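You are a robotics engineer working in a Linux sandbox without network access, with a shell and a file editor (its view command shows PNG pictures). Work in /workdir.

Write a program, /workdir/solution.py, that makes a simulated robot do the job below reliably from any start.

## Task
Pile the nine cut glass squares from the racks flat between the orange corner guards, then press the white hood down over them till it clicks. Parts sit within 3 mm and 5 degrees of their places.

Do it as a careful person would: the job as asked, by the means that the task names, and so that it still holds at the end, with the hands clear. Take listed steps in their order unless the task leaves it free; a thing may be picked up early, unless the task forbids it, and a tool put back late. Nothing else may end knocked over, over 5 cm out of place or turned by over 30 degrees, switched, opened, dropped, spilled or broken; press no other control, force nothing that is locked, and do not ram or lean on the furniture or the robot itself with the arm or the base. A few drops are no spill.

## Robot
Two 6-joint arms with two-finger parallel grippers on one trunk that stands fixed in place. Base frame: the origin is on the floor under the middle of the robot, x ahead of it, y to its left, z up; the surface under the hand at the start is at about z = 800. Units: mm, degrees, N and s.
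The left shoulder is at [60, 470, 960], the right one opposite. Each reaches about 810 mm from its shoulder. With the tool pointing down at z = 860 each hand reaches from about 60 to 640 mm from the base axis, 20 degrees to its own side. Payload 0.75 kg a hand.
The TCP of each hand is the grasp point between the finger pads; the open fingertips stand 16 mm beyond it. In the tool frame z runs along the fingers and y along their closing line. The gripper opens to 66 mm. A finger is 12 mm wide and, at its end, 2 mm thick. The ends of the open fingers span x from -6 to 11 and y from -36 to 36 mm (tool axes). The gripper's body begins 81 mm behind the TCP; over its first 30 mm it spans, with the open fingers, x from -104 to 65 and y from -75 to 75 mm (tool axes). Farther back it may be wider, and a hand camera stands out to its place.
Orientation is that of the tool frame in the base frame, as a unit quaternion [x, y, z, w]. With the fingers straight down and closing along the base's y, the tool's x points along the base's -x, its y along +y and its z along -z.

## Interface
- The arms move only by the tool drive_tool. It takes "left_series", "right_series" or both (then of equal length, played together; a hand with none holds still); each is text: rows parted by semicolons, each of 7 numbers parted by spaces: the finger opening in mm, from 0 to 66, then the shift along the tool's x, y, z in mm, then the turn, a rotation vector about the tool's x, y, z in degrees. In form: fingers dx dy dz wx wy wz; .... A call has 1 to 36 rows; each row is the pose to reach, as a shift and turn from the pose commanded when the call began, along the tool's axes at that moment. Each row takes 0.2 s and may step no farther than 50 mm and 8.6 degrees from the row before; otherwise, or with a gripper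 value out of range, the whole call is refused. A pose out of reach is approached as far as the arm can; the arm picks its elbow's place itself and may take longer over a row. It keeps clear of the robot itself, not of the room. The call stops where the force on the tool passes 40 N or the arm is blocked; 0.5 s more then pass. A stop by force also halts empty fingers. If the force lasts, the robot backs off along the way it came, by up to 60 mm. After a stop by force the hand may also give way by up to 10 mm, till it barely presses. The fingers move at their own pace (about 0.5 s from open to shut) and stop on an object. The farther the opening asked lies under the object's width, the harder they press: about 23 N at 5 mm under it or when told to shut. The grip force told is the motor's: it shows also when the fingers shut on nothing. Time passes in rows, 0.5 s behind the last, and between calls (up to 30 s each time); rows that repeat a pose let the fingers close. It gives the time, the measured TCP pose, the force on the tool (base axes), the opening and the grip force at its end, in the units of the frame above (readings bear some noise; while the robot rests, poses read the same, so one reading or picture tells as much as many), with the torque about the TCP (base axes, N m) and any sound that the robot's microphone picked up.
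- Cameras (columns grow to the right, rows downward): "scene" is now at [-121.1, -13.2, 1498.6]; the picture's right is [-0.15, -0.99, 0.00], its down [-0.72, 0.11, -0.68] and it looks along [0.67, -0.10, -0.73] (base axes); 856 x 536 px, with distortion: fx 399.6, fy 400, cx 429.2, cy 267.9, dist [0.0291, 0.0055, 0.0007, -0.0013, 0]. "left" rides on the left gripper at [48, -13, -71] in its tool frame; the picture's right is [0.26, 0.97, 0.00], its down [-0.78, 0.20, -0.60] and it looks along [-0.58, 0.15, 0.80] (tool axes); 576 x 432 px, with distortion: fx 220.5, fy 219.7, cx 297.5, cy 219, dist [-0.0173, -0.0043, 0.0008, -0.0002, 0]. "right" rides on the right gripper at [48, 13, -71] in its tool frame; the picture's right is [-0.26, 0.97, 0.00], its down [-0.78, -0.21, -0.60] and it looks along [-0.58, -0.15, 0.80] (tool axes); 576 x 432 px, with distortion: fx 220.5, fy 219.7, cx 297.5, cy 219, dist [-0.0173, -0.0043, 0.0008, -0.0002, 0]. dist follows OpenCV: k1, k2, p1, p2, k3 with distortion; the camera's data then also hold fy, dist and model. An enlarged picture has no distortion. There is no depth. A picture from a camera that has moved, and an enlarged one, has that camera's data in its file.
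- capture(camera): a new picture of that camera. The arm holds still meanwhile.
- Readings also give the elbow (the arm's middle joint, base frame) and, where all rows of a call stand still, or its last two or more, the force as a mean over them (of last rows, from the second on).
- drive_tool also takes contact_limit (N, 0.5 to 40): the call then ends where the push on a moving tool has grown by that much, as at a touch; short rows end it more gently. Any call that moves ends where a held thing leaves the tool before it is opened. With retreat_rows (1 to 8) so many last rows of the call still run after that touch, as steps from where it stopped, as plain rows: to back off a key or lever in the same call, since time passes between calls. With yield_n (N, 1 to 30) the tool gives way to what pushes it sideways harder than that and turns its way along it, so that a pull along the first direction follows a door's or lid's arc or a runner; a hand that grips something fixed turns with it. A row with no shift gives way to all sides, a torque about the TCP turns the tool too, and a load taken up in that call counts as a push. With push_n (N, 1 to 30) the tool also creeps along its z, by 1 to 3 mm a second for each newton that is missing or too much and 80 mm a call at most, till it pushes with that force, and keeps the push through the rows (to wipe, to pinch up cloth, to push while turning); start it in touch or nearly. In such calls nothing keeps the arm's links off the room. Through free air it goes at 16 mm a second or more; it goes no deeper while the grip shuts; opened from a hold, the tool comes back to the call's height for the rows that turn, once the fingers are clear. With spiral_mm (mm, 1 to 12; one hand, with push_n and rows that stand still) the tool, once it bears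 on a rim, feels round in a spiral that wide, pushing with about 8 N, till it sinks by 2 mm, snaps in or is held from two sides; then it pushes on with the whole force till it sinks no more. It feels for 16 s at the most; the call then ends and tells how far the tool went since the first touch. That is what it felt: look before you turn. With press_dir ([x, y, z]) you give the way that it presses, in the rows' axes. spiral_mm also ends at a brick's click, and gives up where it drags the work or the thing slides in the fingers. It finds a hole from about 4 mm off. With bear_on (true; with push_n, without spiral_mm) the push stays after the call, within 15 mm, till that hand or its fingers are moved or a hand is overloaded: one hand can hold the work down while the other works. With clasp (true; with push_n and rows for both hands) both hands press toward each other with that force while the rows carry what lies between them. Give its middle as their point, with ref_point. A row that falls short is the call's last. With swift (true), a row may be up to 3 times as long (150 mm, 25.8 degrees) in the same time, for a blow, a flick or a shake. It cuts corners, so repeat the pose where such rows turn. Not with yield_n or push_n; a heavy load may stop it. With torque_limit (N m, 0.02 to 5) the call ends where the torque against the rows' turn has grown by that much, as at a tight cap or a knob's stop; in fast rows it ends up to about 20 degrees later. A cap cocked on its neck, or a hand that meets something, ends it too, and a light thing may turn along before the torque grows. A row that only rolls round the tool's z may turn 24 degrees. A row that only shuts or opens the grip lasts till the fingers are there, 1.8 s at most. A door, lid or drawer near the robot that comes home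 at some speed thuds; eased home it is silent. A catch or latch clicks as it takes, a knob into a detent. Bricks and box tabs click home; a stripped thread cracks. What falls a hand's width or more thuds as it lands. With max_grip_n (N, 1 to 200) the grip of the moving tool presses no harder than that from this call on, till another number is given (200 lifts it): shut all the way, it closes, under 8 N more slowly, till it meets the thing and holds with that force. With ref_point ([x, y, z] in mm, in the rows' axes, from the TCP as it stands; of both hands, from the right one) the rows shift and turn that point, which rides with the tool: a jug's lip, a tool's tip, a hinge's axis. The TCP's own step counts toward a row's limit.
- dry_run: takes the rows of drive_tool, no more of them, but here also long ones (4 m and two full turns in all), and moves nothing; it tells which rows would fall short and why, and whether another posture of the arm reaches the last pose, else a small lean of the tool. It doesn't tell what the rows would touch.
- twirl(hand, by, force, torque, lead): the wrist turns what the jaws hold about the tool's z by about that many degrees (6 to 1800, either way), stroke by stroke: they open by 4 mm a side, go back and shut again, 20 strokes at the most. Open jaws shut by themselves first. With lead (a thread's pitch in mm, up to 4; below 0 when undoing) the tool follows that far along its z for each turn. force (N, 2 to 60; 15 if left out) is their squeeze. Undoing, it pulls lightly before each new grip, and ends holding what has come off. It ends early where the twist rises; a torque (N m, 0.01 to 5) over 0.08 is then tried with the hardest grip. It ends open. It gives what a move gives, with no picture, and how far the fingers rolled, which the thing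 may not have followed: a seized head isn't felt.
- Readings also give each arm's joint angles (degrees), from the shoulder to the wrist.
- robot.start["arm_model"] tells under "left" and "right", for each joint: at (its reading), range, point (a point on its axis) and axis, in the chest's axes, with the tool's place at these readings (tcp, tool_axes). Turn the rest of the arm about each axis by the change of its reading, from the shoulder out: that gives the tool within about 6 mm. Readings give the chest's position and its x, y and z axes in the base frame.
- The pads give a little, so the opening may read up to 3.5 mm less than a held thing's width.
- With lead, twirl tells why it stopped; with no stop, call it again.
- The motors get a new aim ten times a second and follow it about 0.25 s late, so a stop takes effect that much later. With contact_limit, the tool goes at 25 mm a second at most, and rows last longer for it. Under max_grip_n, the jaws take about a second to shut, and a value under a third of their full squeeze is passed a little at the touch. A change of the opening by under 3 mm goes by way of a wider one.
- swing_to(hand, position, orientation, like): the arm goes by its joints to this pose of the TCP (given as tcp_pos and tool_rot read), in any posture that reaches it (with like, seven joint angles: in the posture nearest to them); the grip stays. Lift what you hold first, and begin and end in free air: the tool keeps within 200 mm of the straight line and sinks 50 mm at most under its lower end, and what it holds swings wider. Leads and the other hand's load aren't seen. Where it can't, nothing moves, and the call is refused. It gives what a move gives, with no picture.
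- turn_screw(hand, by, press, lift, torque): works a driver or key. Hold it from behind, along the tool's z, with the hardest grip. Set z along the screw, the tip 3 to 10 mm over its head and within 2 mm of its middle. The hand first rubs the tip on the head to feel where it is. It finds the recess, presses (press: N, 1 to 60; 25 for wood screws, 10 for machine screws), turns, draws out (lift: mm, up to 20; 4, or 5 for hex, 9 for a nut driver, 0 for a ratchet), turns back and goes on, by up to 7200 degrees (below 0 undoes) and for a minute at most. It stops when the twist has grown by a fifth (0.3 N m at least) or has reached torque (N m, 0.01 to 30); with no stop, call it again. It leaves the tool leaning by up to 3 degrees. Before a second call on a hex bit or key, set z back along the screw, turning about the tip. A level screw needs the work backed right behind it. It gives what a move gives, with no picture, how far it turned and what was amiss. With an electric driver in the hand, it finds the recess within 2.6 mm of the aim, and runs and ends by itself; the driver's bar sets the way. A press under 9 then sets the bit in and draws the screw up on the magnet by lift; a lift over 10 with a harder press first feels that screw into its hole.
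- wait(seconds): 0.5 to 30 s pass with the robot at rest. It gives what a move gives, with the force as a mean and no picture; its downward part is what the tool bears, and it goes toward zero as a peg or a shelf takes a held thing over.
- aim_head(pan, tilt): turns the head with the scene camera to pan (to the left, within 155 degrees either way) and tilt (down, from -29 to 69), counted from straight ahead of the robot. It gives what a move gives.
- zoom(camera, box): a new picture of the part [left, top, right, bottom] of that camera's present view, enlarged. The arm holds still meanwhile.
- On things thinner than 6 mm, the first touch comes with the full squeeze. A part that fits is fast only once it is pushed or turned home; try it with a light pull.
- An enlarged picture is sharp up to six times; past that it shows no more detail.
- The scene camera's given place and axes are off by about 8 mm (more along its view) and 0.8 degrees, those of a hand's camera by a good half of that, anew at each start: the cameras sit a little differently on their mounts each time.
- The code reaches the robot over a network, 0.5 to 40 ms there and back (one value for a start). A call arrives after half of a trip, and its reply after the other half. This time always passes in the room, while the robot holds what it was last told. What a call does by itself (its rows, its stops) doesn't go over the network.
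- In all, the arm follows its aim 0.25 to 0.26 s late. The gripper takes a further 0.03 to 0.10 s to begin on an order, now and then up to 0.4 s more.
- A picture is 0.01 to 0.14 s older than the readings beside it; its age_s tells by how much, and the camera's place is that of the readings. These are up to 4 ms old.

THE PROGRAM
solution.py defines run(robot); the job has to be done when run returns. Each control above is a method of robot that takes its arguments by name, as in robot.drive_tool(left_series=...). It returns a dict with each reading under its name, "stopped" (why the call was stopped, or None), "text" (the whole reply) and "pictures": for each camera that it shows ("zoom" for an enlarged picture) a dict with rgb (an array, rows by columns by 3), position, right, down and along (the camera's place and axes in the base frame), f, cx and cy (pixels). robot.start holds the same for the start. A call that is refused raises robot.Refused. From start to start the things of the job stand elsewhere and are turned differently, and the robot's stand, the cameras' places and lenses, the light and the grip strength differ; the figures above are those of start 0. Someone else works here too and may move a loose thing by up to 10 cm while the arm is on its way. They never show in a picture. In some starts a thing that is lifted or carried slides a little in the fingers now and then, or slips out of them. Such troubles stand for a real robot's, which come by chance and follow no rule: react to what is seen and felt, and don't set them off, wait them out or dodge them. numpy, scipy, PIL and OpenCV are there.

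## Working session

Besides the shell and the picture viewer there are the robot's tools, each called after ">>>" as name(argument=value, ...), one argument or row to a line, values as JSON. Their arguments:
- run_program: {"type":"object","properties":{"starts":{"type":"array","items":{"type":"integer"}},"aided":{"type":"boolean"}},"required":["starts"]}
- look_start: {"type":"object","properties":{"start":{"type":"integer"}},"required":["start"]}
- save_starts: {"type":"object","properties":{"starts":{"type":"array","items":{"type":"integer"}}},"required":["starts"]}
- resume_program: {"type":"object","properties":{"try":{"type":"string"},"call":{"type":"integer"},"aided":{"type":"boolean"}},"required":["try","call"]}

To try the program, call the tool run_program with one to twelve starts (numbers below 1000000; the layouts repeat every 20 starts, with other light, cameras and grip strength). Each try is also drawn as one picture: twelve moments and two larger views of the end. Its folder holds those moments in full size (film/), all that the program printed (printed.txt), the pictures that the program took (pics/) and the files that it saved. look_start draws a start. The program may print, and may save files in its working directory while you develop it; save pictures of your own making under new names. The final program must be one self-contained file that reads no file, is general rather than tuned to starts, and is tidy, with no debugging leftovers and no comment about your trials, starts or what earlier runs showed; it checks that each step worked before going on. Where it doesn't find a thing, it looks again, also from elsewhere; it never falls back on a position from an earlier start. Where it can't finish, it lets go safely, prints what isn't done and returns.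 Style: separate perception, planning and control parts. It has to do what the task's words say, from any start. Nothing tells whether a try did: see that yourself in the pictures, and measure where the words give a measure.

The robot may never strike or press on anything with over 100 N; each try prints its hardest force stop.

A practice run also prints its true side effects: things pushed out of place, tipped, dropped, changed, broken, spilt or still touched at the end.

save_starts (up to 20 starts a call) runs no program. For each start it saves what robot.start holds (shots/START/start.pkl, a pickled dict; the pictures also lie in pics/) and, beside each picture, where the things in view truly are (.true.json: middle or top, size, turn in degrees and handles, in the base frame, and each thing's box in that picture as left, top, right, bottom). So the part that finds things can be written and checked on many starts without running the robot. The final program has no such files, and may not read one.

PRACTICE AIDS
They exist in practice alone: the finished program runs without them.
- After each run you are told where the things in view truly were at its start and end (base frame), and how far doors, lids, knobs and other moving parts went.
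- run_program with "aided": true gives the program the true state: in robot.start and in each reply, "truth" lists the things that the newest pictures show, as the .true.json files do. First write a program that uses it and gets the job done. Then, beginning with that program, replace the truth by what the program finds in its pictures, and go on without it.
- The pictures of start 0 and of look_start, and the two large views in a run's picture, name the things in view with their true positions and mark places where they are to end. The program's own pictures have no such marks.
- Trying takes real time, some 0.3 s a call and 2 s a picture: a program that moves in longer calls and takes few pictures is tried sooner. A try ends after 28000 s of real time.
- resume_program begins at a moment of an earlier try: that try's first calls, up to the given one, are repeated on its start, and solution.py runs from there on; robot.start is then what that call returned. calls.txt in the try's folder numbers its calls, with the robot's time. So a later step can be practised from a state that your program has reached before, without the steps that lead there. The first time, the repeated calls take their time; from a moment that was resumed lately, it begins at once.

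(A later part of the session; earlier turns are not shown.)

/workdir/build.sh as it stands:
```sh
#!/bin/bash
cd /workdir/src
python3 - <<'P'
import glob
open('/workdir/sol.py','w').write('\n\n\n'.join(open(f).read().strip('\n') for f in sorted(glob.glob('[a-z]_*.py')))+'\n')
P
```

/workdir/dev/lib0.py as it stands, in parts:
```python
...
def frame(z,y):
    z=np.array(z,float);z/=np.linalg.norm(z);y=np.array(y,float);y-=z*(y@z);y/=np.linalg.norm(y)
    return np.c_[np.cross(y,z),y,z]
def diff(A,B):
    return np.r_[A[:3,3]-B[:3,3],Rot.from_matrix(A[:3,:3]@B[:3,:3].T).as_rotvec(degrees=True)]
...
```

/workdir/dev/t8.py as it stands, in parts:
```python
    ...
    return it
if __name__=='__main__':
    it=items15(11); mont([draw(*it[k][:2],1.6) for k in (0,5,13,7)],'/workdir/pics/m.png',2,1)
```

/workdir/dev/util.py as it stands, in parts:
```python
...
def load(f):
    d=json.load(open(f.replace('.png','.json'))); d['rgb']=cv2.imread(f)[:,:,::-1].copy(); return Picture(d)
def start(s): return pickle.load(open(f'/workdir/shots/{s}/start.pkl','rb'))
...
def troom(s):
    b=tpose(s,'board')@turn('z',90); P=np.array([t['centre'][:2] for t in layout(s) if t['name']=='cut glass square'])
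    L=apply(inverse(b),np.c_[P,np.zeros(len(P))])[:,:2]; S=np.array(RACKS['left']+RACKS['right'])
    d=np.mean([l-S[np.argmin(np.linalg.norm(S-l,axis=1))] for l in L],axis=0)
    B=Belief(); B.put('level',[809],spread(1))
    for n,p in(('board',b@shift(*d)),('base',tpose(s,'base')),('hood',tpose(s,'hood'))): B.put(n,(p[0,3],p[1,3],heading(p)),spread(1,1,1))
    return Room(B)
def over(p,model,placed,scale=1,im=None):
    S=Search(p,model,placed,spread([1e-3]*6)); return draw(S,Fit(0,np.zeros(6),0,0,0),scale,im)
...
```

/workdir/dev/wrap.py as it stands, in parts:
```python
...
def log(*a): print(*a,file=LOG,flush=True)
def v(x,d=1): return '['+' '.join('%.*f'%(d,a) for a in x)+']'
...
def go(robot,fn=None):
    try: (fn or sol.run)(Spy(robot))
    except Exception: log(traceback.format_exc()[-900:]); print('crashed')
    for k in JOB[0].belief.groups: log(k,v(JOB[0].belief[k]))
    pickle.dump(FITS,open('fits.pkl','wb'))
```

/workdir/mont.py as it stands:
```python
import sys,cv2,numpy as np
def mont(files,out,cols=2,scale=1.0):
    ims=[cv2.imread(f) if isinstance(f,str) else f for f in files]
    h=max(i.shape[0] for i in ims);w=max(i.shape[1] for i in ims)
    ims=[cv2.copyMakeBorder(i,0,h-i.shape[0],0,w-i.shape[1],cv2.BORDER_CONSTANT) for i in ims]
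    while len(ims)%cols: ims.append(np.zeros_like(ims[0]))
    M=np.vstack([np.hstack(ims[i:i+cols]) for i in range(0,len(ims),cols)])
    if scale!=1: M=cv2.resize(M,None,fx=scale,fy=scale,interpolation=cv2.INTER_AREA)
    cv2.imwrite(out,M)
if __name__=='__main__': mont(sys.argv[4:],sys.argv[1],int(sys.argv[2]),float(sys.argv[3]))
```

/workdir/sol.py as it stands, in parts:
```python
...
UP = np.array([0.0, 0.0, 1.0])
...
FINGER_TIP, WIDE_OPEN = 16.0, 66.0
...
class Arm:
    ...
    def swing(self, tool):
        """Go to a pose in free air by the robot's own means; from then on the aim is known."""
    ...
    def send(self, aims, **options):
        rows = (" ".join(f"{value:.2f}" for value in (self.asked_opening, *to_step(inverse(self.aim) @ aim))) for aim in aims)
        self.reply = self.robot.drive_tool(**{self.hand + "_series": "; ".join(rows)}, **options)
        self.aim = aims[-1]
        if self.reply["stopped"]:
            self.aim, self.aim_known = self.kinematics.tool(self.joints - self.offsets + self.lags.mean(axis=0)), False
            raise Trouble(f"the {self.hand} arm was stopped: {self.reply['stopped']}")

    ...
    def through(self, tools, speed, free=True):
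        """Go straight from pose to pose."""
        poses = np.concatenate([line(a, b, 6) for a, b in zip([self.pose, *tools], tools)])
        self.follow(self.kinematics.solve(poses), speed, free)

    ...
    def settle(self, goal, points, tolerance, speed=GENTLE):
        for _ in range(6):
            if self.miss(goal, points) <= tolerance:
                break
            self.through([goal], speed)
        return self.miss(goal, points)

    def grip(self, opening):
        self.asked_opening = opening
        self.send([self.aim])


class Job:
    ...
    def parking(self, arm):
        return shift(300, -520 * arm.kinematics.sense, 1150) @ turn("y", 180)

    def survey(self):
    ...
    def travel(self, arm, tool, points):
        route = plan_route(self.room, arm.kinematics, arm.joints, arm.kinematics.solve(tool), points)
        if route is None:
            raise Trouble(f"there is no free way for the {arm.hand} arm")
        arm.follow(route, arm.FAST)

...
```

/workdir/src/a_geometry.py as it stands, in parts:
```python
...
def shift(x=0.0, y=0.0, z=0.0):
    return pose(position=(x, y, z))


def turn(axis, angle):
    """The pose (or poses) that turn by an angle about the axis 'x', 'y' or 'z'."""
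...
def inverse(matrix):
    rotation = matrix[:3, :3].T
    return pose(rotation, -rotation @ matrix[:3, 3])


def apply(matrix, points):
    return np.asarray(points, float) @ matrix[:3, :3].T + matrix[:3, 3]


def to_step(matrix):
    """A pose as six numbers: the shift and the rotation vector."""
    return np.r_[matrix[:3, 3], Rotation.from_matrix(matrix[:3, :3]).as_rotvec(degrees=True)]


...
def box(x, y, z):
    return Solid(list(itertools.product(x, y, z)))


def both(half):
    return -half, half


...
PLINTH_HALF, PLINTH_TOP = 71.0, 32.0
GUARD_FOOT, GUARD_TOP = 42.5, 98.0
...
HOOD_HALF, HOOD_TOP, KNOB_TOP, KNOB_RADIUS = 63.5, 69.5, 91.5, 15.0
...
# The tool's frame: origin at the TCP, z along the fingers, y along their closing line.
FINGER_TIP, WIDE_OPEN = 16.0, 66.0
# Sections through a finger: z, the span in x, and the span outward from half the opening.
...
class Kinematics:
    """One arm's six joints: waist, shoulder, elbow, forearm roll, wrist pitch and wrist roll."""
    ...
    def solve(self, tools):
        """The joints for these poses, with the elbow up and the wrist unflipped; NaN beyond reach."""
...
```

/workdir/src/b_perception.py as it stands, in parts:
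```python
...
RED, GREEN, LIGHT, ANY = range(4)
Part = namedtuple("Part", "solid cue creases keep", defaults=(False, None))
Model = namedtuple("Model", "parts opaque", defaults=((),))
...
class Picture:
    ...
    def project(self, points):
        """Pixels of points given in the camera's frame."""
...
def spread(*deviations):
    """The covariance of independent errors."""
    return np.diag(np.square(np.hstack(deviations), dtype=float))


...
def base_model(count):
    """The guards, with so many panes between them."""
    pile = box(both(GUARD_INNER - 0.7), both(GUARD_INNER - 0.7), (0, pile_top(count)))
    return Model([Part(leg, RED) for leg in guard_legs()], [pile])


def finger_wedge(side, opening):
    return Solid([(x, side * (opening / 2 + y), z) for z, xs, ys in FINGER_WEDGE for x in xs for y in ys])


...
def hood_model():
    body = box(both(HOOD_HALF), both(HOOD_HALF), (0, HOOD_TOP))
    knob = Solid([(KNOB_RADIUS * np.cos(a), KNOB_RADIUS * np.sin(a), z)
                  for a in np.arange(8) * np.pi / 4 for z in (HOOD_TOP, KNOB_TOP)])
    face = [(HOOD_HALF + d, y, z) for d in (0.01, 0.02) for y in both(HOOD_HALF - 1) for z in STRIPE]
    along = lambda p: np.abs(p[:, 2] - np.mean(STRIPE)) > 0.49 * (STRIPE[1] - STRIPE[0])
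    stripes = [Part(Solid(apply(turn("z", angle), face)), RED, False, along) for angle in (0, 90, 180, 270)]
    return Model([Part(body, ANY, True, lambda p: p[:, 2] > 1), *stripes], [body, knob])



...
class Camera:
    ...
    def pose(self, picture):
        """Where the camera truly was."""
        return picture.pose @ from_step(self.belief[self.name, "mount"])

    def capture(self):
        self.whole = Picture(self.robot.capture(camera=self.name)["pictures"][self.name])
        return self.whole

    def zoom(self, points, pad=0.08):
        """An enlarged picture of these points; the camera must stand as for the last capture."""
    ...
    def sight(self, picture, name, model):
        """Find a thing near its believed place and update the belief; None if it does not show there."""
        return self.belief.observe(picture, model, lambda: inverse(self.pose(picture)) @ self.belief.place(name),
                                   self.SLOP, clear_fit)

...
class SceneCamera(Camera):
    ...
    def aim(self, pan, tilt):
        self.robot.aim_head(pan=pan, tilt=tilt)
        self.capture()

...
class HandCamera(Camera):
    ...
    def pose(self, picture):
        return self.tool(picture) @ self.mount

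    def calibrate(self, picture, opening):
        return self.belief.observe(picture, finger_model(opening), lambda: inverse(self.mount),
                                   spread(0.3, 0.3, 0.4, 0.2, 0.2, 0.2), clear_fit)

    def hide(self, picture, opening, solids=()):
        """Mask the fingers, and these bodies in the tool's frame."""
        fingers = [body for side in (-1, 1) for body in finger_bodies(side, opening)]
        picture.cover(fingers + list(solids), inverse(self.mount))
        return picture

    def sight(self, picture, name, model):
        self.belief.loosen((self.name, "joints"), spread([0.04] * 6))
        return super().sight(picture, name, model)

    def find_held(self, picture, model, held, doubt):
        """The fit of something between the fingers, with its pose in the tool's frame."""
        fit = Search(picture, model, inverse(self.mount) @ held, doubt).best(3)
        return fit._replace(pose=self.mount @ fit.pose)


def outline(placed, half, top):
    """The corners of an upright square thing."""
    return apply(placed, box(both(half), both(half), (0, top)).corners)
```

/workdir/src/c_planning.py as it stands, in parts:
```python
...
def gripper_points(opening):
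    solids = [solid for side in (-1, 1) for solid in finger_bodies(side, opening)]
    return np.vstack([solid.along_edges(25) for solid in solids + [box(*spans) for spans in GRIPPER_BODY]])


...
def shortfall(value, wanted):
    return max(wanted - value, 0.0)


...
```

```bash
cd /workdir && P=runs/008_start4/pics; python3 mont.py pics/m.png 3 0.62 $P/004_zoom.png $P/011_zoom.png $P/017_zoom.png $P/006_right.png $P/012_right.png $P/016_right.png; cat runs/008_start4/printed.txt | cut -c1-250
```

```text
{'name': 'white packing hood', 'centre': [459.0, -308.0, 855.0], 'size': [127.0, 127.0, 92.0], 'yaw': -106.0, 'tilt': 0, 'foot_top_z': [809.0, 900.0]}
 t 6.6 stop None p [ 454.1 -308.3  931. ] err [-4.9  -0.3  -4.   -0.34  1.03 -0.11] F [-6.6, -1.6, -0.6] o 66.0 0.1 q [22.3, 17.4, 0.0, 91.6, 0.1, 72.1, 22.3] {}
 t 7.5 stop None p [ 456.8 -307.   895.9] err [-2.2   1.    0.9  -0.11  0.34  0.  ] F [-1.1, 0.2, 10.6] o 65.6 0.1 q [22.3, 19.9, 0.0, 95.0, 0.1, 65.5, 22.2] {}
 t 8.7 stop None p [ 457.8 -307.8  895. ] err [-1.2   0.2   0.    0.    0.    0.11] F [-0.9, -1.1, 9.3] o 27.8 24.4 q [22.2, 19.9, 0.0, 95.2, 0.0, 65.0, 22.1] {}
 t 11.2 stop None p [ 459.4 -307.3 1083.3] err [  0.4    0.7  -11.7   -0.57   1.49   0.  ] F [-3.8, -1.5, -5.2] o 27.8 23.8 q [22.1, 16.3, 0.0, 63.8, 0.0, 101.6, 22.1] {}
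[{'name': 'white packing hood', 'centre': [463.0, -307.0, 1043.0], 'size': [127.0, 127.0, 92.0], 'yaw': -106.0, 'tilt': 1, 'foot_top_z': [995.0, 1090.0]}]
 t 12.9 stop None p [ 399.8 -209.8 1109.2] err [ 0.8  -1.8  -5.8  -0.46  0.57  0.11] F [-7.2, -6.2, -6.5] o 27.8 24.2 q [37.4, 16.2, 0.0, 58.8, 0.0, 105.8, 37.3] {}
Traceback (most recent call last):
  File "solution.py", line 27, in run
    L.swing(pose(frame(d,[1,0,0]),c-d*130+[0,0,10])); L.show()
    ~~~~~~~^^^^^^^^^^^^^^^^^^^^^^^^^^^^^^^^^^^^^^^^^
  File "/workdir/dev/lib0.py", line 31, in swing
    s.last=s.r.swing_to(hand=s.h,position=T[:3,3].tolist(),orientation=Rot.from_matrix(T[:3,:3]).as_quat().tolist(),**k); s.cmd=T.copy(); return s.last
           ~~~~~~~~~~~~^^^^^^^^^^^^^^^^^^^^^^^^^^^^^^^^^^^^^^^^^^^^^^^^^^^^^^^^^^^^^^^^^^^^^^^^^^^^^^^^^^^^^^^^^^^^^^^^^
Refused: it found no way there; nothing moved
```

View /workdir/pics/m.png

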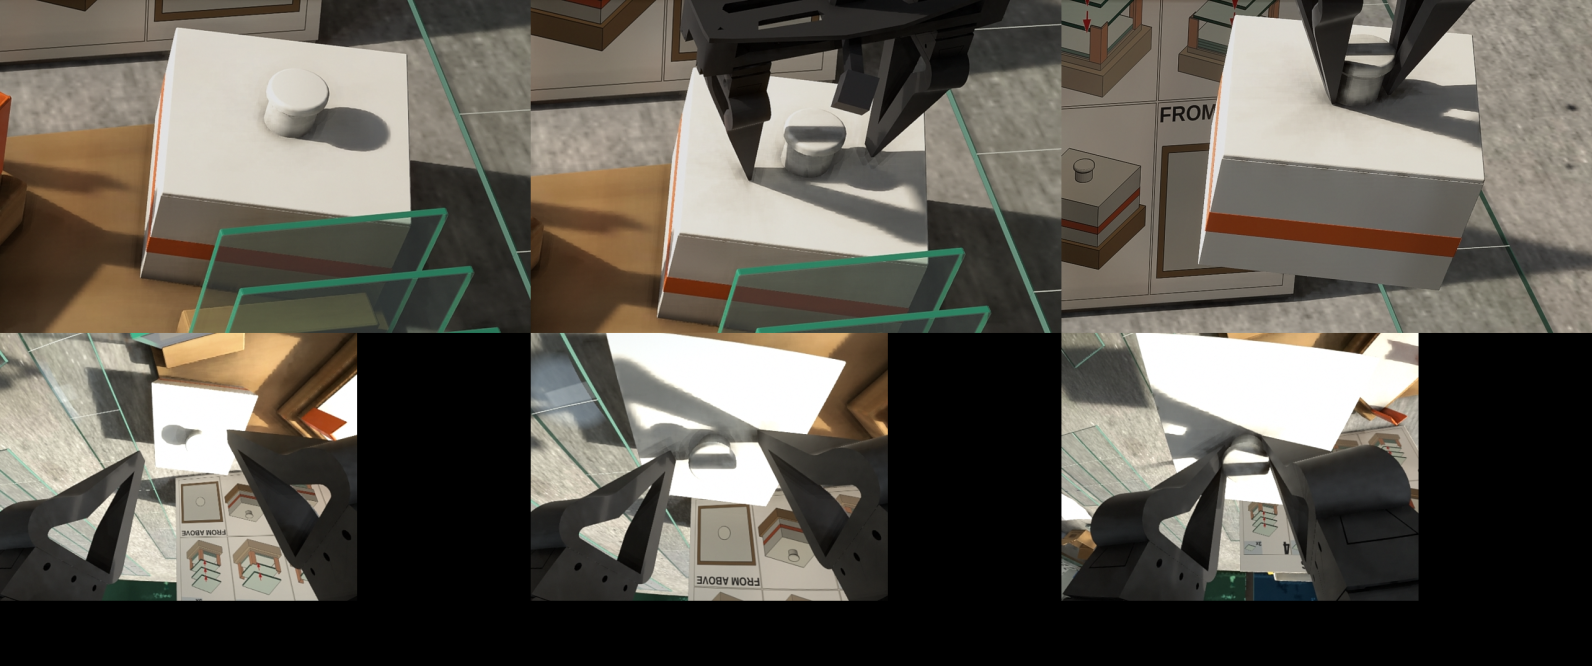

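```bash
cd /workdir && cat >> src/c_planning.py <<'E'


class Cover(namedtuple("Cover", "yaw tilt side")):
    """A grip on the hood's knob, and the turn with which the hood goes on the base."""

    ABOVE, ENTRY = GUARD_TOP + 35, GUARD_TOP + 8      # heights of the rim on the way in

    @property
    def held(self):
        """The hood in the tool's frame."""
        lean = turn("z", self.yaw) @ turn("y", 180 + self.tilt) @ shift(-FINGER_MIDDLE)
        lowest = apply(lean, finger_wedge(1, 0).corners)[:, 2].min()
        return inverse(shift(z=HOOD_TOP + 2.5 - lowest) @ lean)

    def tool(self, hood, up=0.0):
        return hood @ shift(z=up) @ inverse(self.held)

    def holding(self, base, held, height):
        return base @ turn("z", self.side) @ shift(z=height) @ inverse(held)

    def viewing(self, placed, height):
        """A pose from which the camera sees the whole of a thing this high, above the fingers in its picture."""
        tool = self.tool(placed)
        return shift(*(apply(placed, (0, 0, height)) - apply(tool, (25, 0, 110)))) @ tool

    def taking(self, hood):
        return np.array([self.viewing(hood, HOOD_TOP), *(self.tool(hood, up) for up in (35, 0, self.ABOVE))])

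    def setting(self, base):
        heights = (self.ABOVE, self.ENTRY, PLINTH_TOP - 15, PLINTH_TOP + 60)
        return np.array([self.viewing(base @ turn("z", self.side), GUARD_TOP),
                         *(self.holding(base, self.held, height) for height in heights)])


def hood_body():
    return box(both(HOOD_HALF), both(HOOD_HALF), (0, HOOD_TOP))


def plan_hood(room, kinematics):
    """The best way for one arm to put the hood on, with its cost; None if there is none."""
    plans = []
    for yaw, tilt, side in itertools.product(range(0, 360, 30), (0, -15, 15, -30, 30, -40, 40), (0, 90, 180, 270)):
        cover = Cover(yaw, tilt, side)
        taking, setting = kinematics.solve(cover.taking(room.hood)), kinematics.solve(cover.setting(room.base))
        joints = np.vstack([taking, setting])
        slack = kinematics.slack(joints).min()
        if slack > 2 and np.abs(np.diff(joints, axis=0)).max() < 120:
            clearance = room.clearance(kinematics, joints, gripper_points(WIDE_OPEN), ("hood", "knob", "guard", "plinth")).min()
            if clearance > 6:
                plans.append((2 * shortfall(slack, 16) + abs(tilt) / 2 + shortfall(clearance, 18)
                              + np.abs(setting[1] - taking[-1]).max() / 40, cover))
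    return min(plans, default=None)
E
python3 - <<'E'
import re
p='/workdir/src/a_geometry.py'; s=open(p).read()
s=s.replace("FINGER_TIP, WIDE_OPEN = 16.0, 66.0","FINGER_TIP, FINGER_MIDDLE, WIDE_OPEN = 16.0, 2.0, 66.0")
open(p,'w').write(s)
E
./build.sh; cat > dev/t9.py <<'E'
from util import *
for s in range(20):
    room=troom(s); room.racked={'left':[],'right':[]}; room.piled=9; st=start(s); t=time.time()
    out=[]
    for h in ('left','right'):
        r=plan_hood(room,Kinematics(st,h)); out.append(r and (round(float(r[0]),1),*r[1]))
    print(s,room.hood[:2,3],room.base[:2,3],out,'%.1fs'%(time.time()-t))
E
cd dev && python3 t9.py
```

```text
0 [ 461. -233.] [436. -11.] [None, (16.0, 30, 30, 0)] 3.6s
1 [ 557. -116.] [456. 107.] [None, None] 3.2s
2 [ 513. -265.] [465. -92.] [None, (11.3, 60, -15, 0)] 3.4s
3 [454. -68.] [361. 146.] [(34.1, 30, -40, 0), None] 3.2s
4 [ 459. -308.] [457. -72.] [None, (15.1, 90, -15, 180)] 3.0s
5 [563. -91.] [502. 118.] [None, None] 4.1s
6 [ 451. -211.] [409. -43.] [None, (9.2, 120, -15, 270)] 4.4s
7 [ 465. -227.] [413.  11.] [None, (16.0, 300, -30, 270)] 4.6s
8 [ 462. -210.] [351. -35.] [None, (8.6, 210, -15, 180)] 5.1s
9 [553. -31.] [570. 161.] [None, None] 3.8s
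10 [ 520. -255.] [386. -31.] [None, (8.2, 240, -15, 90)] 3.5s
11 [ 456. -117.] [357.  78.] [None, (21.2, 330, -40, 180)] 3.7s
12 [552. -74.] [520. 118.] [None, None] 3.9s
13 [ 453. -106.] [327.  69.] [None, (15.6, 330, -30, 180)] 4.6s
14 [ 461. -204.] [334. -49.] [None, (2.2, 0, 0, 180)] 5.2s
15 [ 442. -125.] [327.  96.] [None, (21.2, 90, -40, 0)] 2.5s
16 [ 452. -260.] [463.  34.] [None, (21.9, 150, -40, 270)] 2.4s
17 [ 452. -234.] [402.  -7.] [None, (15.7, 210, 30, 180)] 2.8s
18 [ 556. -240.] [577. -31.] [None, (41.5, 300, 40, 270)] 2.3s
19 [ 515. -251.] [466. -36.] [None, (15.7, 300, -30, 90)] 2.5s
```

```bash
cd /workdir/dev && cat > t10.py <<'E'
from util import *
for s in (1,5,9,12,18,3):
    room=troom(s); room.racked={'left':[],'right':[]}; room.piled=9; st=start(s)
    for h in ('left','right'):
        K=Kinematics(st,h); res=[]
        for yaw,tilt,side in itertools.product(range(0,360,15),(-30,30,-40,40,-50,50,-60,60),(0,90,180,270)):
            c=Cover(yaw,tilt,side); J=K.solve(np.vstack([c.taking(room.hood),c.setting(room.base)])); sl=K.slack(J)
            res.append((sl.min(),c,sl))
        for T in (30,40,50,60):
            r=max([r for r in res if abs(r[1].tilt)==T],key=lambda r:r[0]+1e-3*r[2].sum())
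            if r[0]>-99: print(s,h,tuple(r[1]),r[2].round())
print(K.upper,K.fore,K.hand,K.limits,K.crook)
E
python3 t10.py
```

```text
1 right (165, -50, 90) [32. 27. 28. 22. 13. 11. 13. 13. 15.]
1 right (285, 60, 180) [20. 12. 13. 16. 27. 13. 15. 19. 16.]
5 left (45, -60, 270) [-3. 10.  6. -5. 23. 20. 22. 25. 23.]
5 right (105, -60, 0) [17. 13. 12. 18.  3.  8. 11.  6. 12.]
9 left (345, 50, 180) [ 9. 17. 15.  9. 36. 24. 26. 30. 27.]
9 left (0, 60, 90) [26. 17. 17. 12. 34. 31. 29. 26. 28.]
12 left (240, 60, 180) [14. 13. 13.  6. 13. 11. 13. 17. 14.]
12 right (330, 60, 90) [21. 14. 14. 19.  9.  0.  5. 11.  7.]
18 right (30, 40, 180) [25. 25. 26. 18. 26.  6. 10. 17. 11.]
18 right (210, -50, 180) [25. 26. 27. 20. 17. 15. 18. 14. 19.]
18 right (15, 60, 180) [38. 34. 34. 31. 27. 18. 20. 22. 21.]
3 left (30, -40, 90) [26. 18. 20. 10. 43. 39. 41. 37. 42.]
3 left (195, 50, 0) [18. 21. 18. 17. 46. 41. 42. 43. 43.]
3 left (180, 60, 0) [33. 21. 21. 17. 38. 37. 39. 41. 39.]
3 right (180, -40, 0) [32. 30. 31. 24. 21.  1.  7. 15.  9.]
3 right (255, 50, 90) [29. 26. 27. 21. 14. 14. 16. 16. 17.]
3 right (30, 60, 0) [19. 21. 21. 16. 28. 16. 18. 22. 19.]
305.8514345233646 299.98378289500914 199.72005407569867 [[-175.  175.]
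 [-104.   70.]
 [   2.  178.]
 [-175.  175.]
 [-105.  126.]
 [-175.  175.]] 11.209259946148983
```

```bash
cd /workdir && python3 - <<'E'
p='/workdir/src/c_planning.py'; s=open(p).read()
i=s.index('class Cover(')
s=s[:i]+'''class Cover(namedtuple("Cover", "yaw tilt side")):
    """A grip on the hood's knob, and the turn with which the hood goes on the base."""

    ABOVE, ENTRY = GUARD_TOP + 30, GUARD_TOP + 8      # heights of the rim on the way in

    @property
    def held(self):
        """The hood in the tool's frame; the fingertips keep just above its top."""
        tips = FINGER_TIP * np.cos(np.radians(self.tilt)) + 8 * abs(np.sin(np.radians(self.tilt)))
        return shift(FINGER_MIDDLE) @ turn("y", 180 - self.tilt) @ turn("z", -self.yaw) @ shift(z=-HOOD_TOP - 3 - tips)

    def tool(self, hood, up=0.0, back=0.0):
        return hood @ shift(z=up) @ inverse(self.held) @ shift(z=-back)

    def holding(self, base, held, height):
        return base @ turn("z", self.side) @ shift(z=height) @ inverse(held)

    def viewing(self, placed):
        """A pose from which the camera sees all of the hood or the base, clear of the fingers."""
        return self.tool(placed, 20, 90) @ shift(-20)

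    def taking(self, hood):
        return np.array([self.viewing(hood), self.tool(hood, 15, 25), self.tool(hood), self.tool(hood, self.ABOVE)])

    def setting(self, base):
        hood = base @ turn("z", self.side)
        return np.array([self.viewing(hood @ shift(z=20)), self.tool(hood, self.ABOVE), self.tool(hood, PLINTH_TOP),
                         self.tool(hood, PLINTH_TOP - 30)])


def hood_body():
    return box(both(HOOD_HALF), both(HOOD_HALF), (0, HOOD_TOP))


def plan_hood(room, kinematics):
    """The best way for one arm to put the hood on, with its cost; None if there is none."""
    tilts = (0, -15, 15, -30, 30, -40, 40, -50, 50, -60, 60)
    covers = [Cover(*choice) for choice in itertools.product(range(0, 360, 15), tilts, (0, 90, 180, 270))]
    hood, base = room.hood, room.base
    joints = kinematics.solve([np.vstack([cover.taking(hood), cover.setting(base)]) for cover in covers])
    slack = kinematics.slack(joints).min(axis=1)
    turns = np.abs(np.diff(joints, axis=1)).max(axis=(1, 2))
    plans, gripper = [], gripper_points(WIDE_OPEN)
    for k in np.flatnonzero((slack > 2) & (turns < 120)):
        cost = 2 * shortfall(slack[k], 16) + abs(covers[k].tilt) / 2 + turns[k] / 40
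        if not plans or cost < min(plans)[0]:
            clearance = min(room.clearance(kinematics, joints[k, :-1], gripper, ("hood", "knob")).min(),
                            room.clearance(kinematics, joints[k, 2], gripper[gripper[:, 2] < -60]))
            if clearance > 6:
                plans.append((cost + shortfall(clearance, 18), covers[k]))
    return min(plans, default=None)
'''
open(p,'w').write(s)
E
./build.sh; cd dev; python3 t9.py; python3 -c "
from util import *
c=Cover(30,20,0); print(c.tool(np.eye(4)))"
```

```text
0 [ 461. -233.] [436. -11.] [None, (17.0, 90, 30, 0)] 1.1s
1 [ 557. -116.] [456. 107.] [None, (37.6, 0, 50, 90)] 1.1s
2 [ 513. -265.] [465. -92.] [None, (12.6, 75, -15, 0)] 1.2s
3 [454. -68.] [361. 146.] [(27.3, 240, 50, 90), (30.3, 255, 50, 90)] 1.2s
4 [ 459. -308.] [457. -72.] [None, (15.7, 15, 15, 90)] 1.2s
5 [563. -91.] [502. 118.] [None, (57.1, 105, -60, 0)] 1.1s
6 [ 451. -211.] [409. -43.] [None, (10.5, 285, 15, 270)] 1.3s
7 [ 465. -227.] [413.  11.] [None, (17.3, 120, 30, 270)] 1.5s
8 [ 462. -210.] [351. -35.] [None, (10.9, 45, 15, 180)] 1.2s
9 [553. -31.] [570. 161.] [(40.1, 345, 50, 180), None] 1.1s
10 [ 520. -255.] [386. -31.] [None, (10.7, 45, 15, 90)] 1.1s
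11 [ 456. -117.] [357.  78.] [(45.6, 285, -50, 90), (21.7, 135, 40, 180)] 1.2s
12 [552. -74.] [520. 118.] [(61.0, 240, 60, 180), (59.9, 165, -60, 90)] 1.1s
13 [ 453. -106.] [327.  69.] [(39.6, 270, -60, 180), (17.2, 135, 30, 180)] 1.3s
14 [ 461. -204.] [334. -49.] [None, (4.5, 0, 0, 180)] 1.5s
15 [ 442. -125.] [327.  96.] [(44.5, 315, -50, 90), (21.6, 285, 40, 0)] 1.1s
16 [ 452. -260.] [463.  34.] [None, (23.6, 150, -40, 270)] 1.5s
17 [ 452. -234.] [402.  -7.] [None, (17.0, 225, 30, 180)] 1.2s
18 [ 556. -240.] [577. -31.] [None, (33.6, 105, -60, 270)] 1.1s
19 [ 515. -251.] [466. -36.] [None, (17.1, 150, 30, 90)] 1.1s
[[-0.81 -0.5  -0.3   1.63]
 [-0.47  0.87 -0.17  0.94]
 [ 0.34  0.   -0.94 89.59]
 [ 0.    0.    0.    1.  ]]
```

```bash
cd /workdir && python3 - <<'E'
p='/workdir/src/b_perception.py'; s=open(p).read()
s=s.replace('''    return Model([Part(body, ANY, True, lambda p: p[:, 2] > 1), *stripes], [body, knob])

''','''    return Model([Part(body, ANY, True, lambda p: p[:, 2] > 1), *stripes], [body, knob])
''')
open(p,'w').write(s)
E
./build.sh; cat > solution.py <<'E'
import sys; sys.path.insert(0,'/workdir/dev')
from wrap import *
def main(robot):
    job=Job(robot); room=job.room; scene=job.scene
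    for arm in job.arms.values():
        arm.camera.calibrate(arm.camera.whole, arm.opening); arm.swing(job.parking(arm))
    job.survey()
    cost,cover,hand=min((*p,h) for h,a in job.arms.items() if (p:=plan_hood(room,a.kinematics)))
    log(cost,cover,hand); arm=job.arms[hand]; cam=arm.camera
    def show(t):
        h=inverse(room.base)@arm.pose@held; r=arm.reply
        log(N[0],t,'hood',v(h[:3,3]),'rot',v(to_step(turn('z',-cover.side)@h)[3:]),'F',r[hand+'_contact_force'],'o',arm.opening,[k for k in r if k not in robot.start and k!='stopped'],r['text'][-200:] if 'click' in r['text'] else '')
    G=gripper_points(WIDE_OPEN)
    job.travel(arm,cover.setting(room.base)[0],G)
    cam.sight(cam.hide(cam.capture(),arm.opening),'base',base_model(0))
    job.travel(arm,cover.viewing(room.hood),G)
    cam.sight(cam.hide(cam.capture(),arm.opening),'hood',hood_model())
    tips=[(x,0,0) for x in both(20)]
    arm.settle(cover.tool(room.hood,15,25),tips,3)
    cam.sight(cam.hide(cam.capture(),arm.opening),'hood',hood_model())
    arm.settle(cover.tool(room.hood),tips,1.5)
    arm.grip(0); held=cover.held
    arm.through([cover.tool(room.hood,cover.ABOVE+15)],arm.GENTLE)
    def see(held):
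        return cam.find_held(cam.hide(cam.capture(),arm.opening),hood_model(),held,spread(3,3,3,3,3,2)).pose
    held=see(held)
    arm.through([cover.holding(room.base,held,cover.ABOVE+15),cover.holding(room.base,held,cover.ABOVE)],arm.GENTLE)
    held=see(held)
    corners=apply(held,hood_body().corners)
    arm.settle(cover.holding(room.base,held,cover.ENTRY),corners,1.0); show('entry')
    scene.capture(); scene.zoom(outline(room.base,80,200))
    for z in (80,60,45,38,32,26,20,10,0):
        arm.through([cover.holding(room.base,held,z)],arm.SLOW,False); show(z)
        if z in (60,32,0): scene.zoom(outline(room.base,80,130))
    arm.send([arm.aim]*5,push_n=25,press_dir=(arm.aim[:3,:3].T@-UP).tolist()); show('push'); log(arm.reply['text'])
    scene.zoom(outline(room.base,80,130))
def run(robot): go(robot,main)
E
```

```text
(no output)
```

>>> run_program(
  starts=[14],
  aided=true,
)

```text
start 14: the program ran to its end; ended at 77 s after 38 calls; force stops 1, the hardest at 42 N; side effects: pile hood is still touched; picture: runs/017_start14/film.png
truly, at the start (base frame, mm): square packing base middle [334.0, -49.0, 858.0], turned 90.0 degrees; cut glass square middle [298.0, 192.0, 871.0], turned -90.0 degrees; cut glass square middle [334.0, 192.0, 871.0], turned -90.0 degrees; cut glass square middle [370.0, 192.0, 871.0], turned -90.0 degrees; cut glass square middle [406.0, 191.0, 871.0], turned -90.0 degrees; cut glass square middle [442.0, 191.0, 871.0], turned -90.0 degrees; cut glass square middle [478.0, 191.0, 871.0], turned -90.0 degrees; cut glass square middle [270.0, -208.0, 871.0], turned -90.0 degrees; cut glass square middle [306.0, -208.0, 871.0], turned -90.0 degrees; cut glass square middle [342.0, -208.0, 871.0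], turned -90.0 degrees; white packing hood middle [461.0, -204.0, 855.0], turned -90.0 degrees; packing board middle [387.0, -9.0, 818.0], turned -90.0 degrees; top square of the stack middle [625.0, 266.0, 973.0], turned -89.0 degrees; second square of the single glass strip middle [361.0, -399.0, 802.0], turned -91.0 degrees; stacked glass square middle [624.0, 267.0, 963.0], turned -90.0 degrees; stacked glass square middle [627.0, 265.0, 968.0], turned -90.0 degrees
truly, at the end (base frame, mm): square packing base middle [334.0, -48.0, 858.0], turned 90.0 degrees; cut glass square middle [298.0, 192.0, 871.0], turned -90.0 degrees; cut glass square middle [334.0, 192.0, 871.0], turned -90.0 degrees; cut glass square middle [370.0, 192.0, 871.0], turned -90.0 degrees; cut glass square middle [406.0, 191.0, 871.0], turned -90.0 degrees; cut glass square middle [442.0, 191.0, 871.0], turned -90.0 degrees; cut glass square middle [478.0, 191.0, 871.0], turned -90.0 degrees; cut glass square middle [270.0, -208.0, 871.0], turned -90.0 degrees; cut glass square middle [306.0, -208.0, 871.0], turned -90.0 degrees; cut glass square middle [342.0, -208.0, 871.0], turned -90.0 degrees; white packing hood middle [334.0, -48.0, 888.0], turned -90.0 degrees; packing board middle [387.0, -8.0, 818.0], turned -90.0 degrees; leaflet middle [693.0, -49.0, 933.0], turned -89.0 degrees; second square of the single glass strip middle [361.0, -399.0, 802.0], turned -91.0 degrees; first square of the single glass strip middle [252.0, -397.0, 802.0], turned -91.0 degrees; third square of the single glass strip middle [470.0, -401.0, 802.0], turned -91.0 degrees
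crashed
```

```bash
cd /workdir/runs/017_start14 && cat log.txt; ls . pics | tr '\n' ' '; cd /workdir; python3 mont.py pics/m.png 3 0.62 runs/017_start14/o0[012]*_{base,hood}.jpg
```

```text
0 finger [-6.8 -3.9 1.2 0.5 -0.1 -0.8] sup 0.83/150 z2 7 prior [4.4 4.1 4.7 0.5 0.5 0.5] 0.4s
1 finger [-1.8 -2.2 2.0 0.3 -0.2 -0.3] sup 0.94/140 z2 1 prior [4.4 4.1 4.7 0.5 0.5 0.5] 0.3s
5 rack [-7.0 -1.9 8.3 -0.2 -0.3 0.1] sup 0.94/463 z2 1 prior [23.9 23.7 12.2 0.8 0.8 3.1] 2.0s
6 base [-2.0 0.2 2.9 0.2 0.5 -0.0] sup 0.93/221 z2 1 prior [22.8 22.8 4.5 0.6 0.5 3.1] 1.9s
7 hood [2.0 -0.7 -2.2 0.2 0.2 0.0] sup 0.98/533 z2 2 prior [21.7 22.3 1.9 0.4 0.4 3.1] 1.6s
0.5612349264837277 Cover(yaw=270, tilt=0, side=0) right
9 base [-14.1 7.7 4.3 1.1 1.1 -1.5] sup 0.51/76 z2 4 prior [14.8 14.0 13.6 2.0 1.7 2.0] 1.5s
11 hood [-11.6 16.6 2.7 1.9 0.8 -2.2] sup 0.85/123 z2 6 prior [14.8 15.7 13.1 1.7 2.1 2.0] 1.5s
12 settle 1 moves, miss 1.5
13 hood [1.0 -4.6 -3.1 2.9 2.1 -2.1] sup 1.00/174 z2 15 prior [1.2 1.5 1.4 0.9 1.0 0.6] 0.1s
16 settle 3 moves, miss 0.9
17 grip 0 27.9
19 hood [-0.6 0.1 0.5 0.2 0.4 -0.1] sup 1.00/163 z2 0 prior [3.0 3.0 3.0 3.0 3.0 2.0] 0.4s
21 hood [-0.0 -0.0 0.1 0.0 0.1 -0.0] sup 1.00/162 z2 0 prior [3.0 3.0 3.0 3.0 3.0 2.0] 0.6s
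25 settle 4 moves, miss 0.8
25 entry hood [0.1 0.6 105.3] rot [0.1 -0.0 0.1] F [0.5, 0.4, -0.2] o 27.9 ["right joints allow a turn about the tool's z of"] 
28 contact move, off [1.5 -0.3 -1.3] 0.2 deg
28 80 hood [1.8 -0.2 78.7] rot [0.1 -0.2 -0.1] F [0.9, -0.4, -1.6] o 27.9 ["right joints allow a turn about the tool's z of"] 
29 contact move, off [2.0 -0.4 -0.9] 0.2 deg
29 60 hood [2.2 -0.6 59.1] rot [-0.2 -0.1 0.0] F [0.7, -0.2, -0.5] o 27.9 ["right joints allow a turn about the tool's z of"] 
31 contact move, off [1.9 -0.3 0.7] 0.2 deg
31 45 hood [2.2 -0.4 45.7] rot [-0.1 -0.1 -0.1] F [2.2, 2.4, 0.6] o 27.9 ["right joints allow a turn about the tool's z of"] 
32 contact move, off [2.0 -0.5 -0.0] 0.2 deg
32 38 hood [2.3 -0.4 38.0] rot [0.0 -0.2 -0.0] F [4.3, 5.9, 1.0] o 27.9 ["right joints allow a turn about the tool's z of"] 
33 drive_tool heard snap
33 contact move, off [2.8 -1.3 3.0] 0.3 deg
33 32 hood [3.1 -1.0 35.1] rot [0.2 -0.2 0.1] F [6.2, 5.3, 2.7] o 27.9 ["right joints allow a turn about the tool's z of", 'heard'] 
35 contact move, off [3.5 -1.3 8.1] 0.7 deg
35 26 hood [4.2 -0.5 34.1] rot [0.5 -0.5 -0.1] F [0.4, -0.6, 7.9] o 27.7 ["right joints allow a turn about the tool's z of"] 
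36 contact move, off [3.6 -1.0 13.9] 1.3 deg
36 20 hood [5.1 0.3 34.0] rot [0.9 -1.0 -0.0] F [-1.8, -5.2, 10.2] o 27.7 ["right joints allow a turn about the tool's z of"] 
37 contact move, off [4.1 -0.6 23.4] 2.0 deg
37 10 hood [6.2 1.6 33.5] rot [1.4 -1.4 -0.1] F [-4.7, -9.5, 17.8] o 27.6 ["right joints allow a turn about the tool's z of"] 
38 drive_tool STOP stopped in row 10 (right hand): the force on the tool passed its limit at 42 N (the readings are from after the stop); the commanded pose is now the measured one
  r=f(*a,**k); after(r,c,*a,**k); return r
  File "/workdir/sol.py", line 1018, in through
    self.follow(self.kinematics.solve(poses), speed, free)
    ~~~~~~~~~~~^^^^^^^^^^^^^^^^^^^^^^^^^^^^^^^^^^^^^^^^^^^
  File "/workdir/sol.py", line 1000, in follow
    self.push_through(rows, free)
    ~~~~~~~~~~~~~~~~~^^^^^^^^^^^^
  File "/workdir/sol.py", line 1009, in push_through
    self.send(self.kinematics.tool(np.vstack([aims, aims[-1], rows[-1] + middle]) - self.offsets))
    ~~~~~~~~~^^^^^^^^^^^^^^^^^^^^^^^^^^^^^^^^^^^^^^^^^^^^^^^^^^^^^^^^^^^^^^^^^^^^^^^^^^^^^^^^^^^^^
  File "/workdir/sol.py", line 985, in send
    raise Trouble(f"the {self.hand} arm was stopped: {self.reply['stopped']}")
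sol.Trouble: the right arm was stopped: stopped in row 10 (right hand): the force on the tool passed its limit at 42 N (the readings are from after the stop); the commanded pose is now the measured one

level [809.3]
('scene', 'mount') [-0.9 5.2 11.2 0.2 0.4 0.2]
('left', 'mount') [5.6 -3.7 -4.3 0.0 -0.1 0.8]
('left', 'joints') [-0.0 -0.0 -0.0 -0.0 -0.0 -0.0]
('right', 'mount') [1.2 -0.6 -3.1 -0.0 0.3 0.4]
('right', 'joints') [1.4 -0.1 -0.0 -5.3 0.2 -1.4]
board [386.9 -11.1 -0.5]
base [333.3 -55.7 -0.3]
hood [460.0 -211.3 -0.5]
.: calls.txt film film.png fits.pkl log.txt o000_finger.jpg o001_finger.jpg o005_rack.jpg o006_base.jpg o007_hood.jpg o009_base.jpg o011_hood.jpg o013_hood.jpg o019_hood.jpg o021_hood.jpg pics printed.txt solution.py  pics: 000_left.json 000_left.png 000_right.json 000_right.png 000_scene.json 000_scene.png 005_scene.json 005_scene.png 006_zoom.json 006_zoom.png 007_zoom.json 007_zoom.png 008_zoom.json 008_zoom.png 012_right.json 012_right.png 014_right.json 014_right.png 017_right.json 017_right.png 025_right.json 025_right.png 028_right.json 028_right.png 034_scene.json 034_scene.png 035_zoom.json 035_zoom.png 038_zoom.json 038_zoom.png 043_zoom.json 043_zoom.png 
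```

View /workdir/pics/m.png

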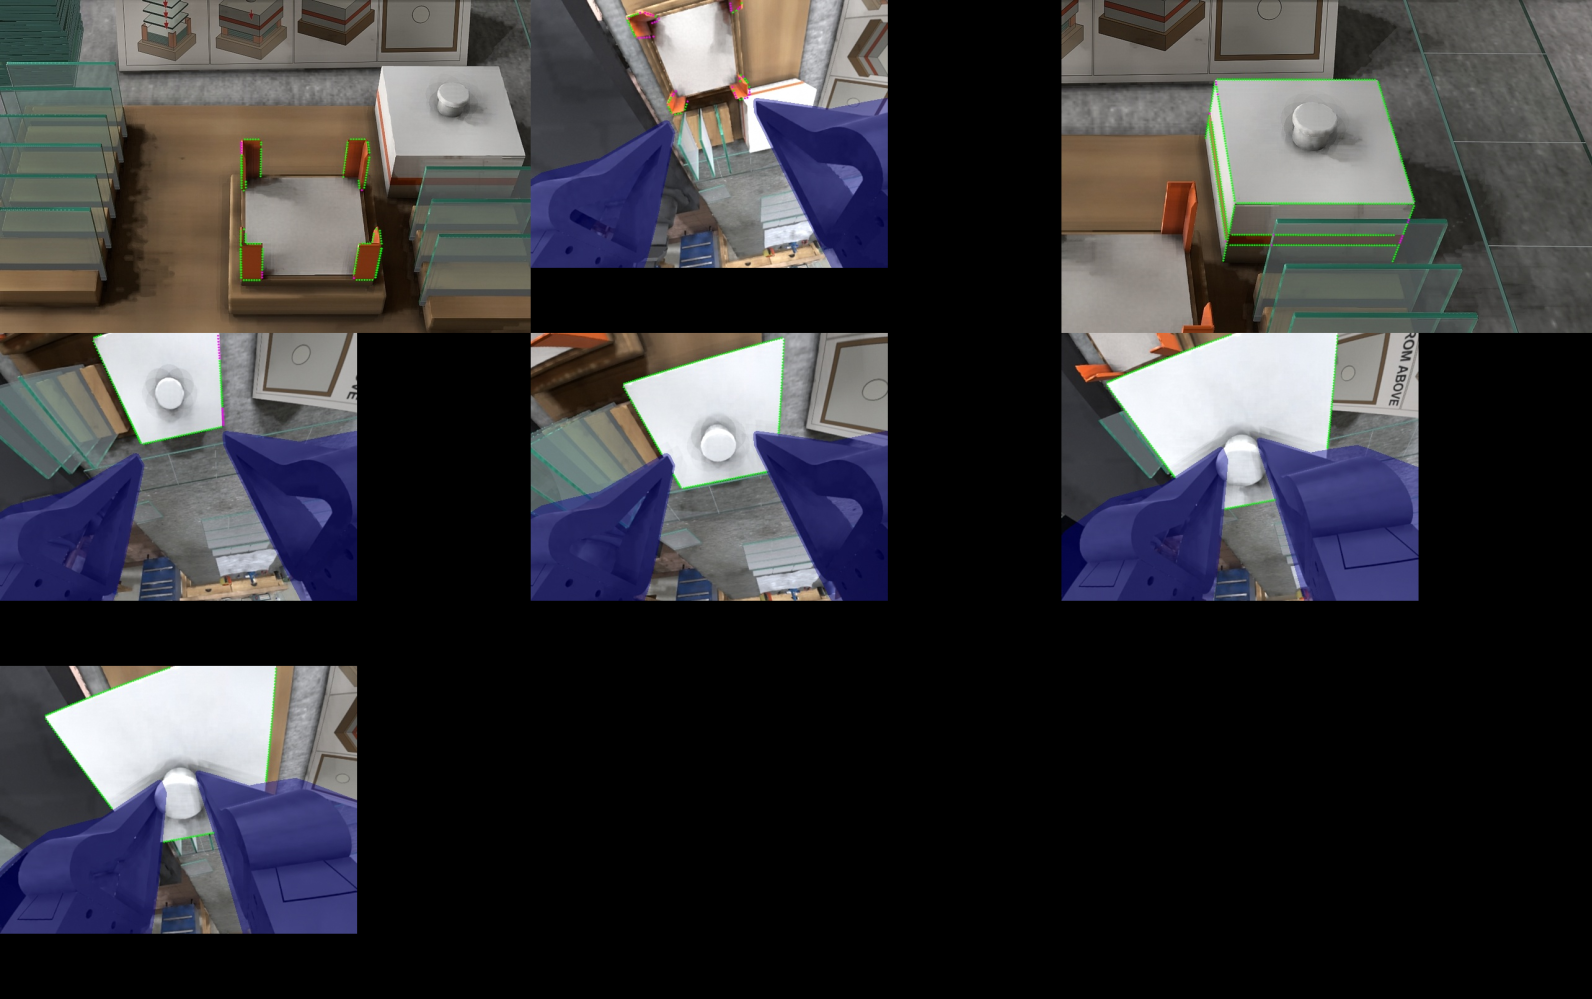

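```bash
cd /workdir && R=runs/016_start11; python3 mont.py pics/m.png 3 0.95 $R/o019_base.jpg $R/o036_base.jpg $R/o112_base.jpg $R/o148_base.jpg $R/o187_base.jpg $R/o237_base.jpg
```

```text
(no output)
```

View /workdir/pics/m.png

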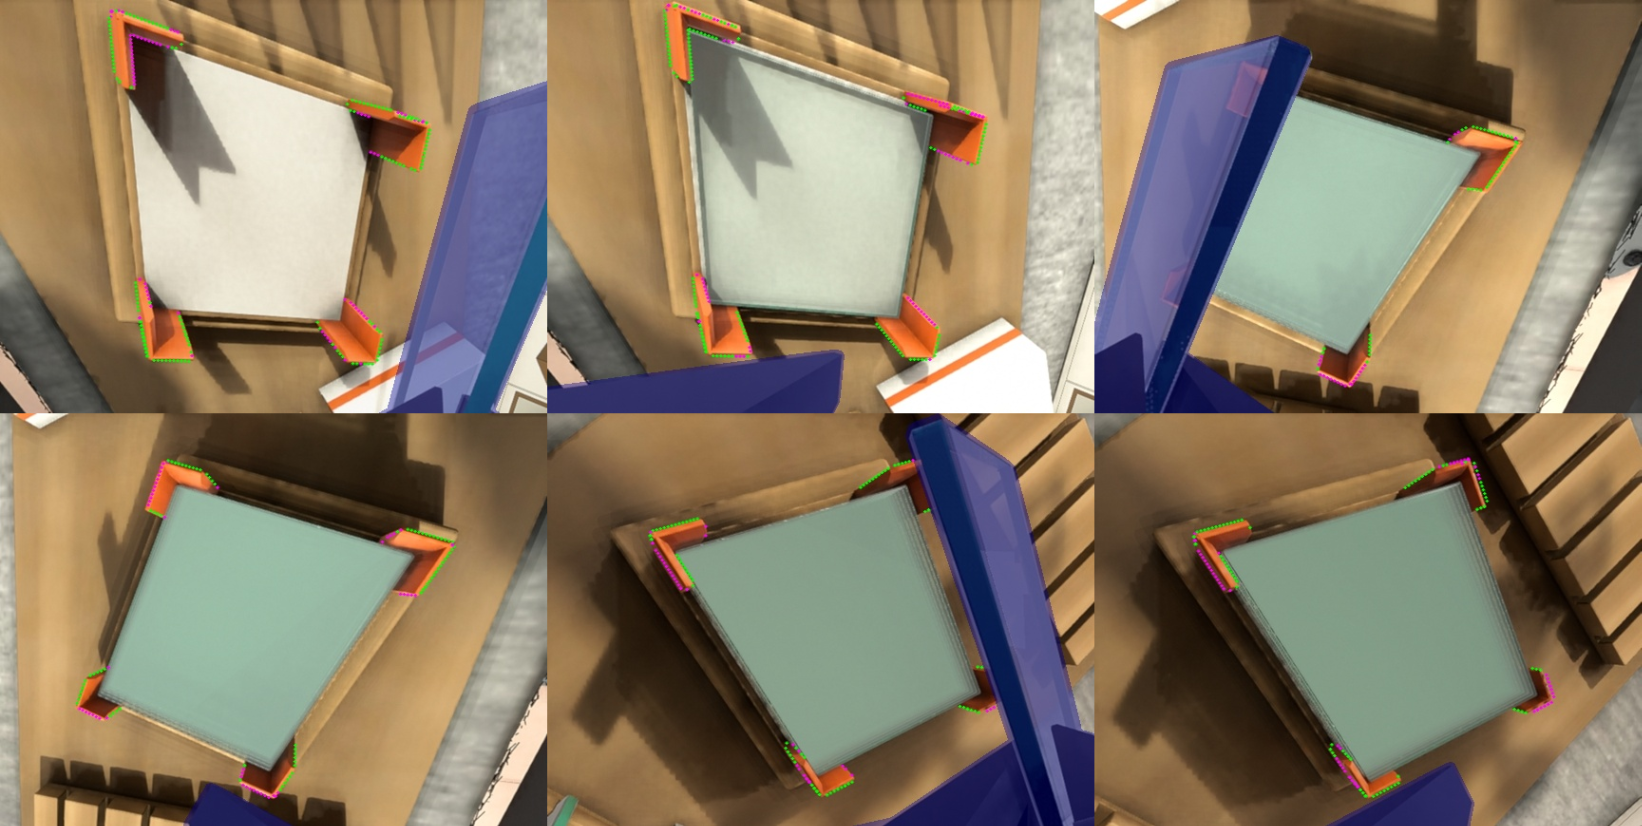

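```bash
cd /workdir/dev && cat > t11.py <<'E'
from util import *
R='/workdir/runs/016_start11/'
F=pickle.load(open(R+'fits.pkl','rb'))
files=sorted(glob.glob(R+'pics/*.png'))
def pic_of(f,files):
    for x in files:
        d=json.load(open(x.replace('.png','.json')))
        if abs(d['f']-f['f'])<.06 and np.linalg.norm(np.array(d['position'])-f['given'][:3,3])<.11 and np.linalg.norm(np.array(d['along'])-f['given'][:3,2])<2e-3:
            p=load(x); p.clear=np.unpackbits(f['clear'])[:p.clear.size].reshape(p.clear.shape); return p
if __name__=='__main__':
  ims=[]
  for f in F:
    if f['name']=='base' and f['n'] in (36,148,237):
        p=pic_of(f,files); m=base_model(f['piled']); im=over(p,m,f['pose'],4)
        for a in range(4):
            c=p.project(apply(f['pose']@turn('z',90*a),(54,54,88)))*4
            x,y=np.clip(c.astype(int)-190,0,np.array(im.shape[1::-1])-380); ims.append(im[y:y+380,x:x+380])
  mont(ims,'/workdir/pics/m.png',4)
E
python3 t11.py
```

```text
(no output)
```

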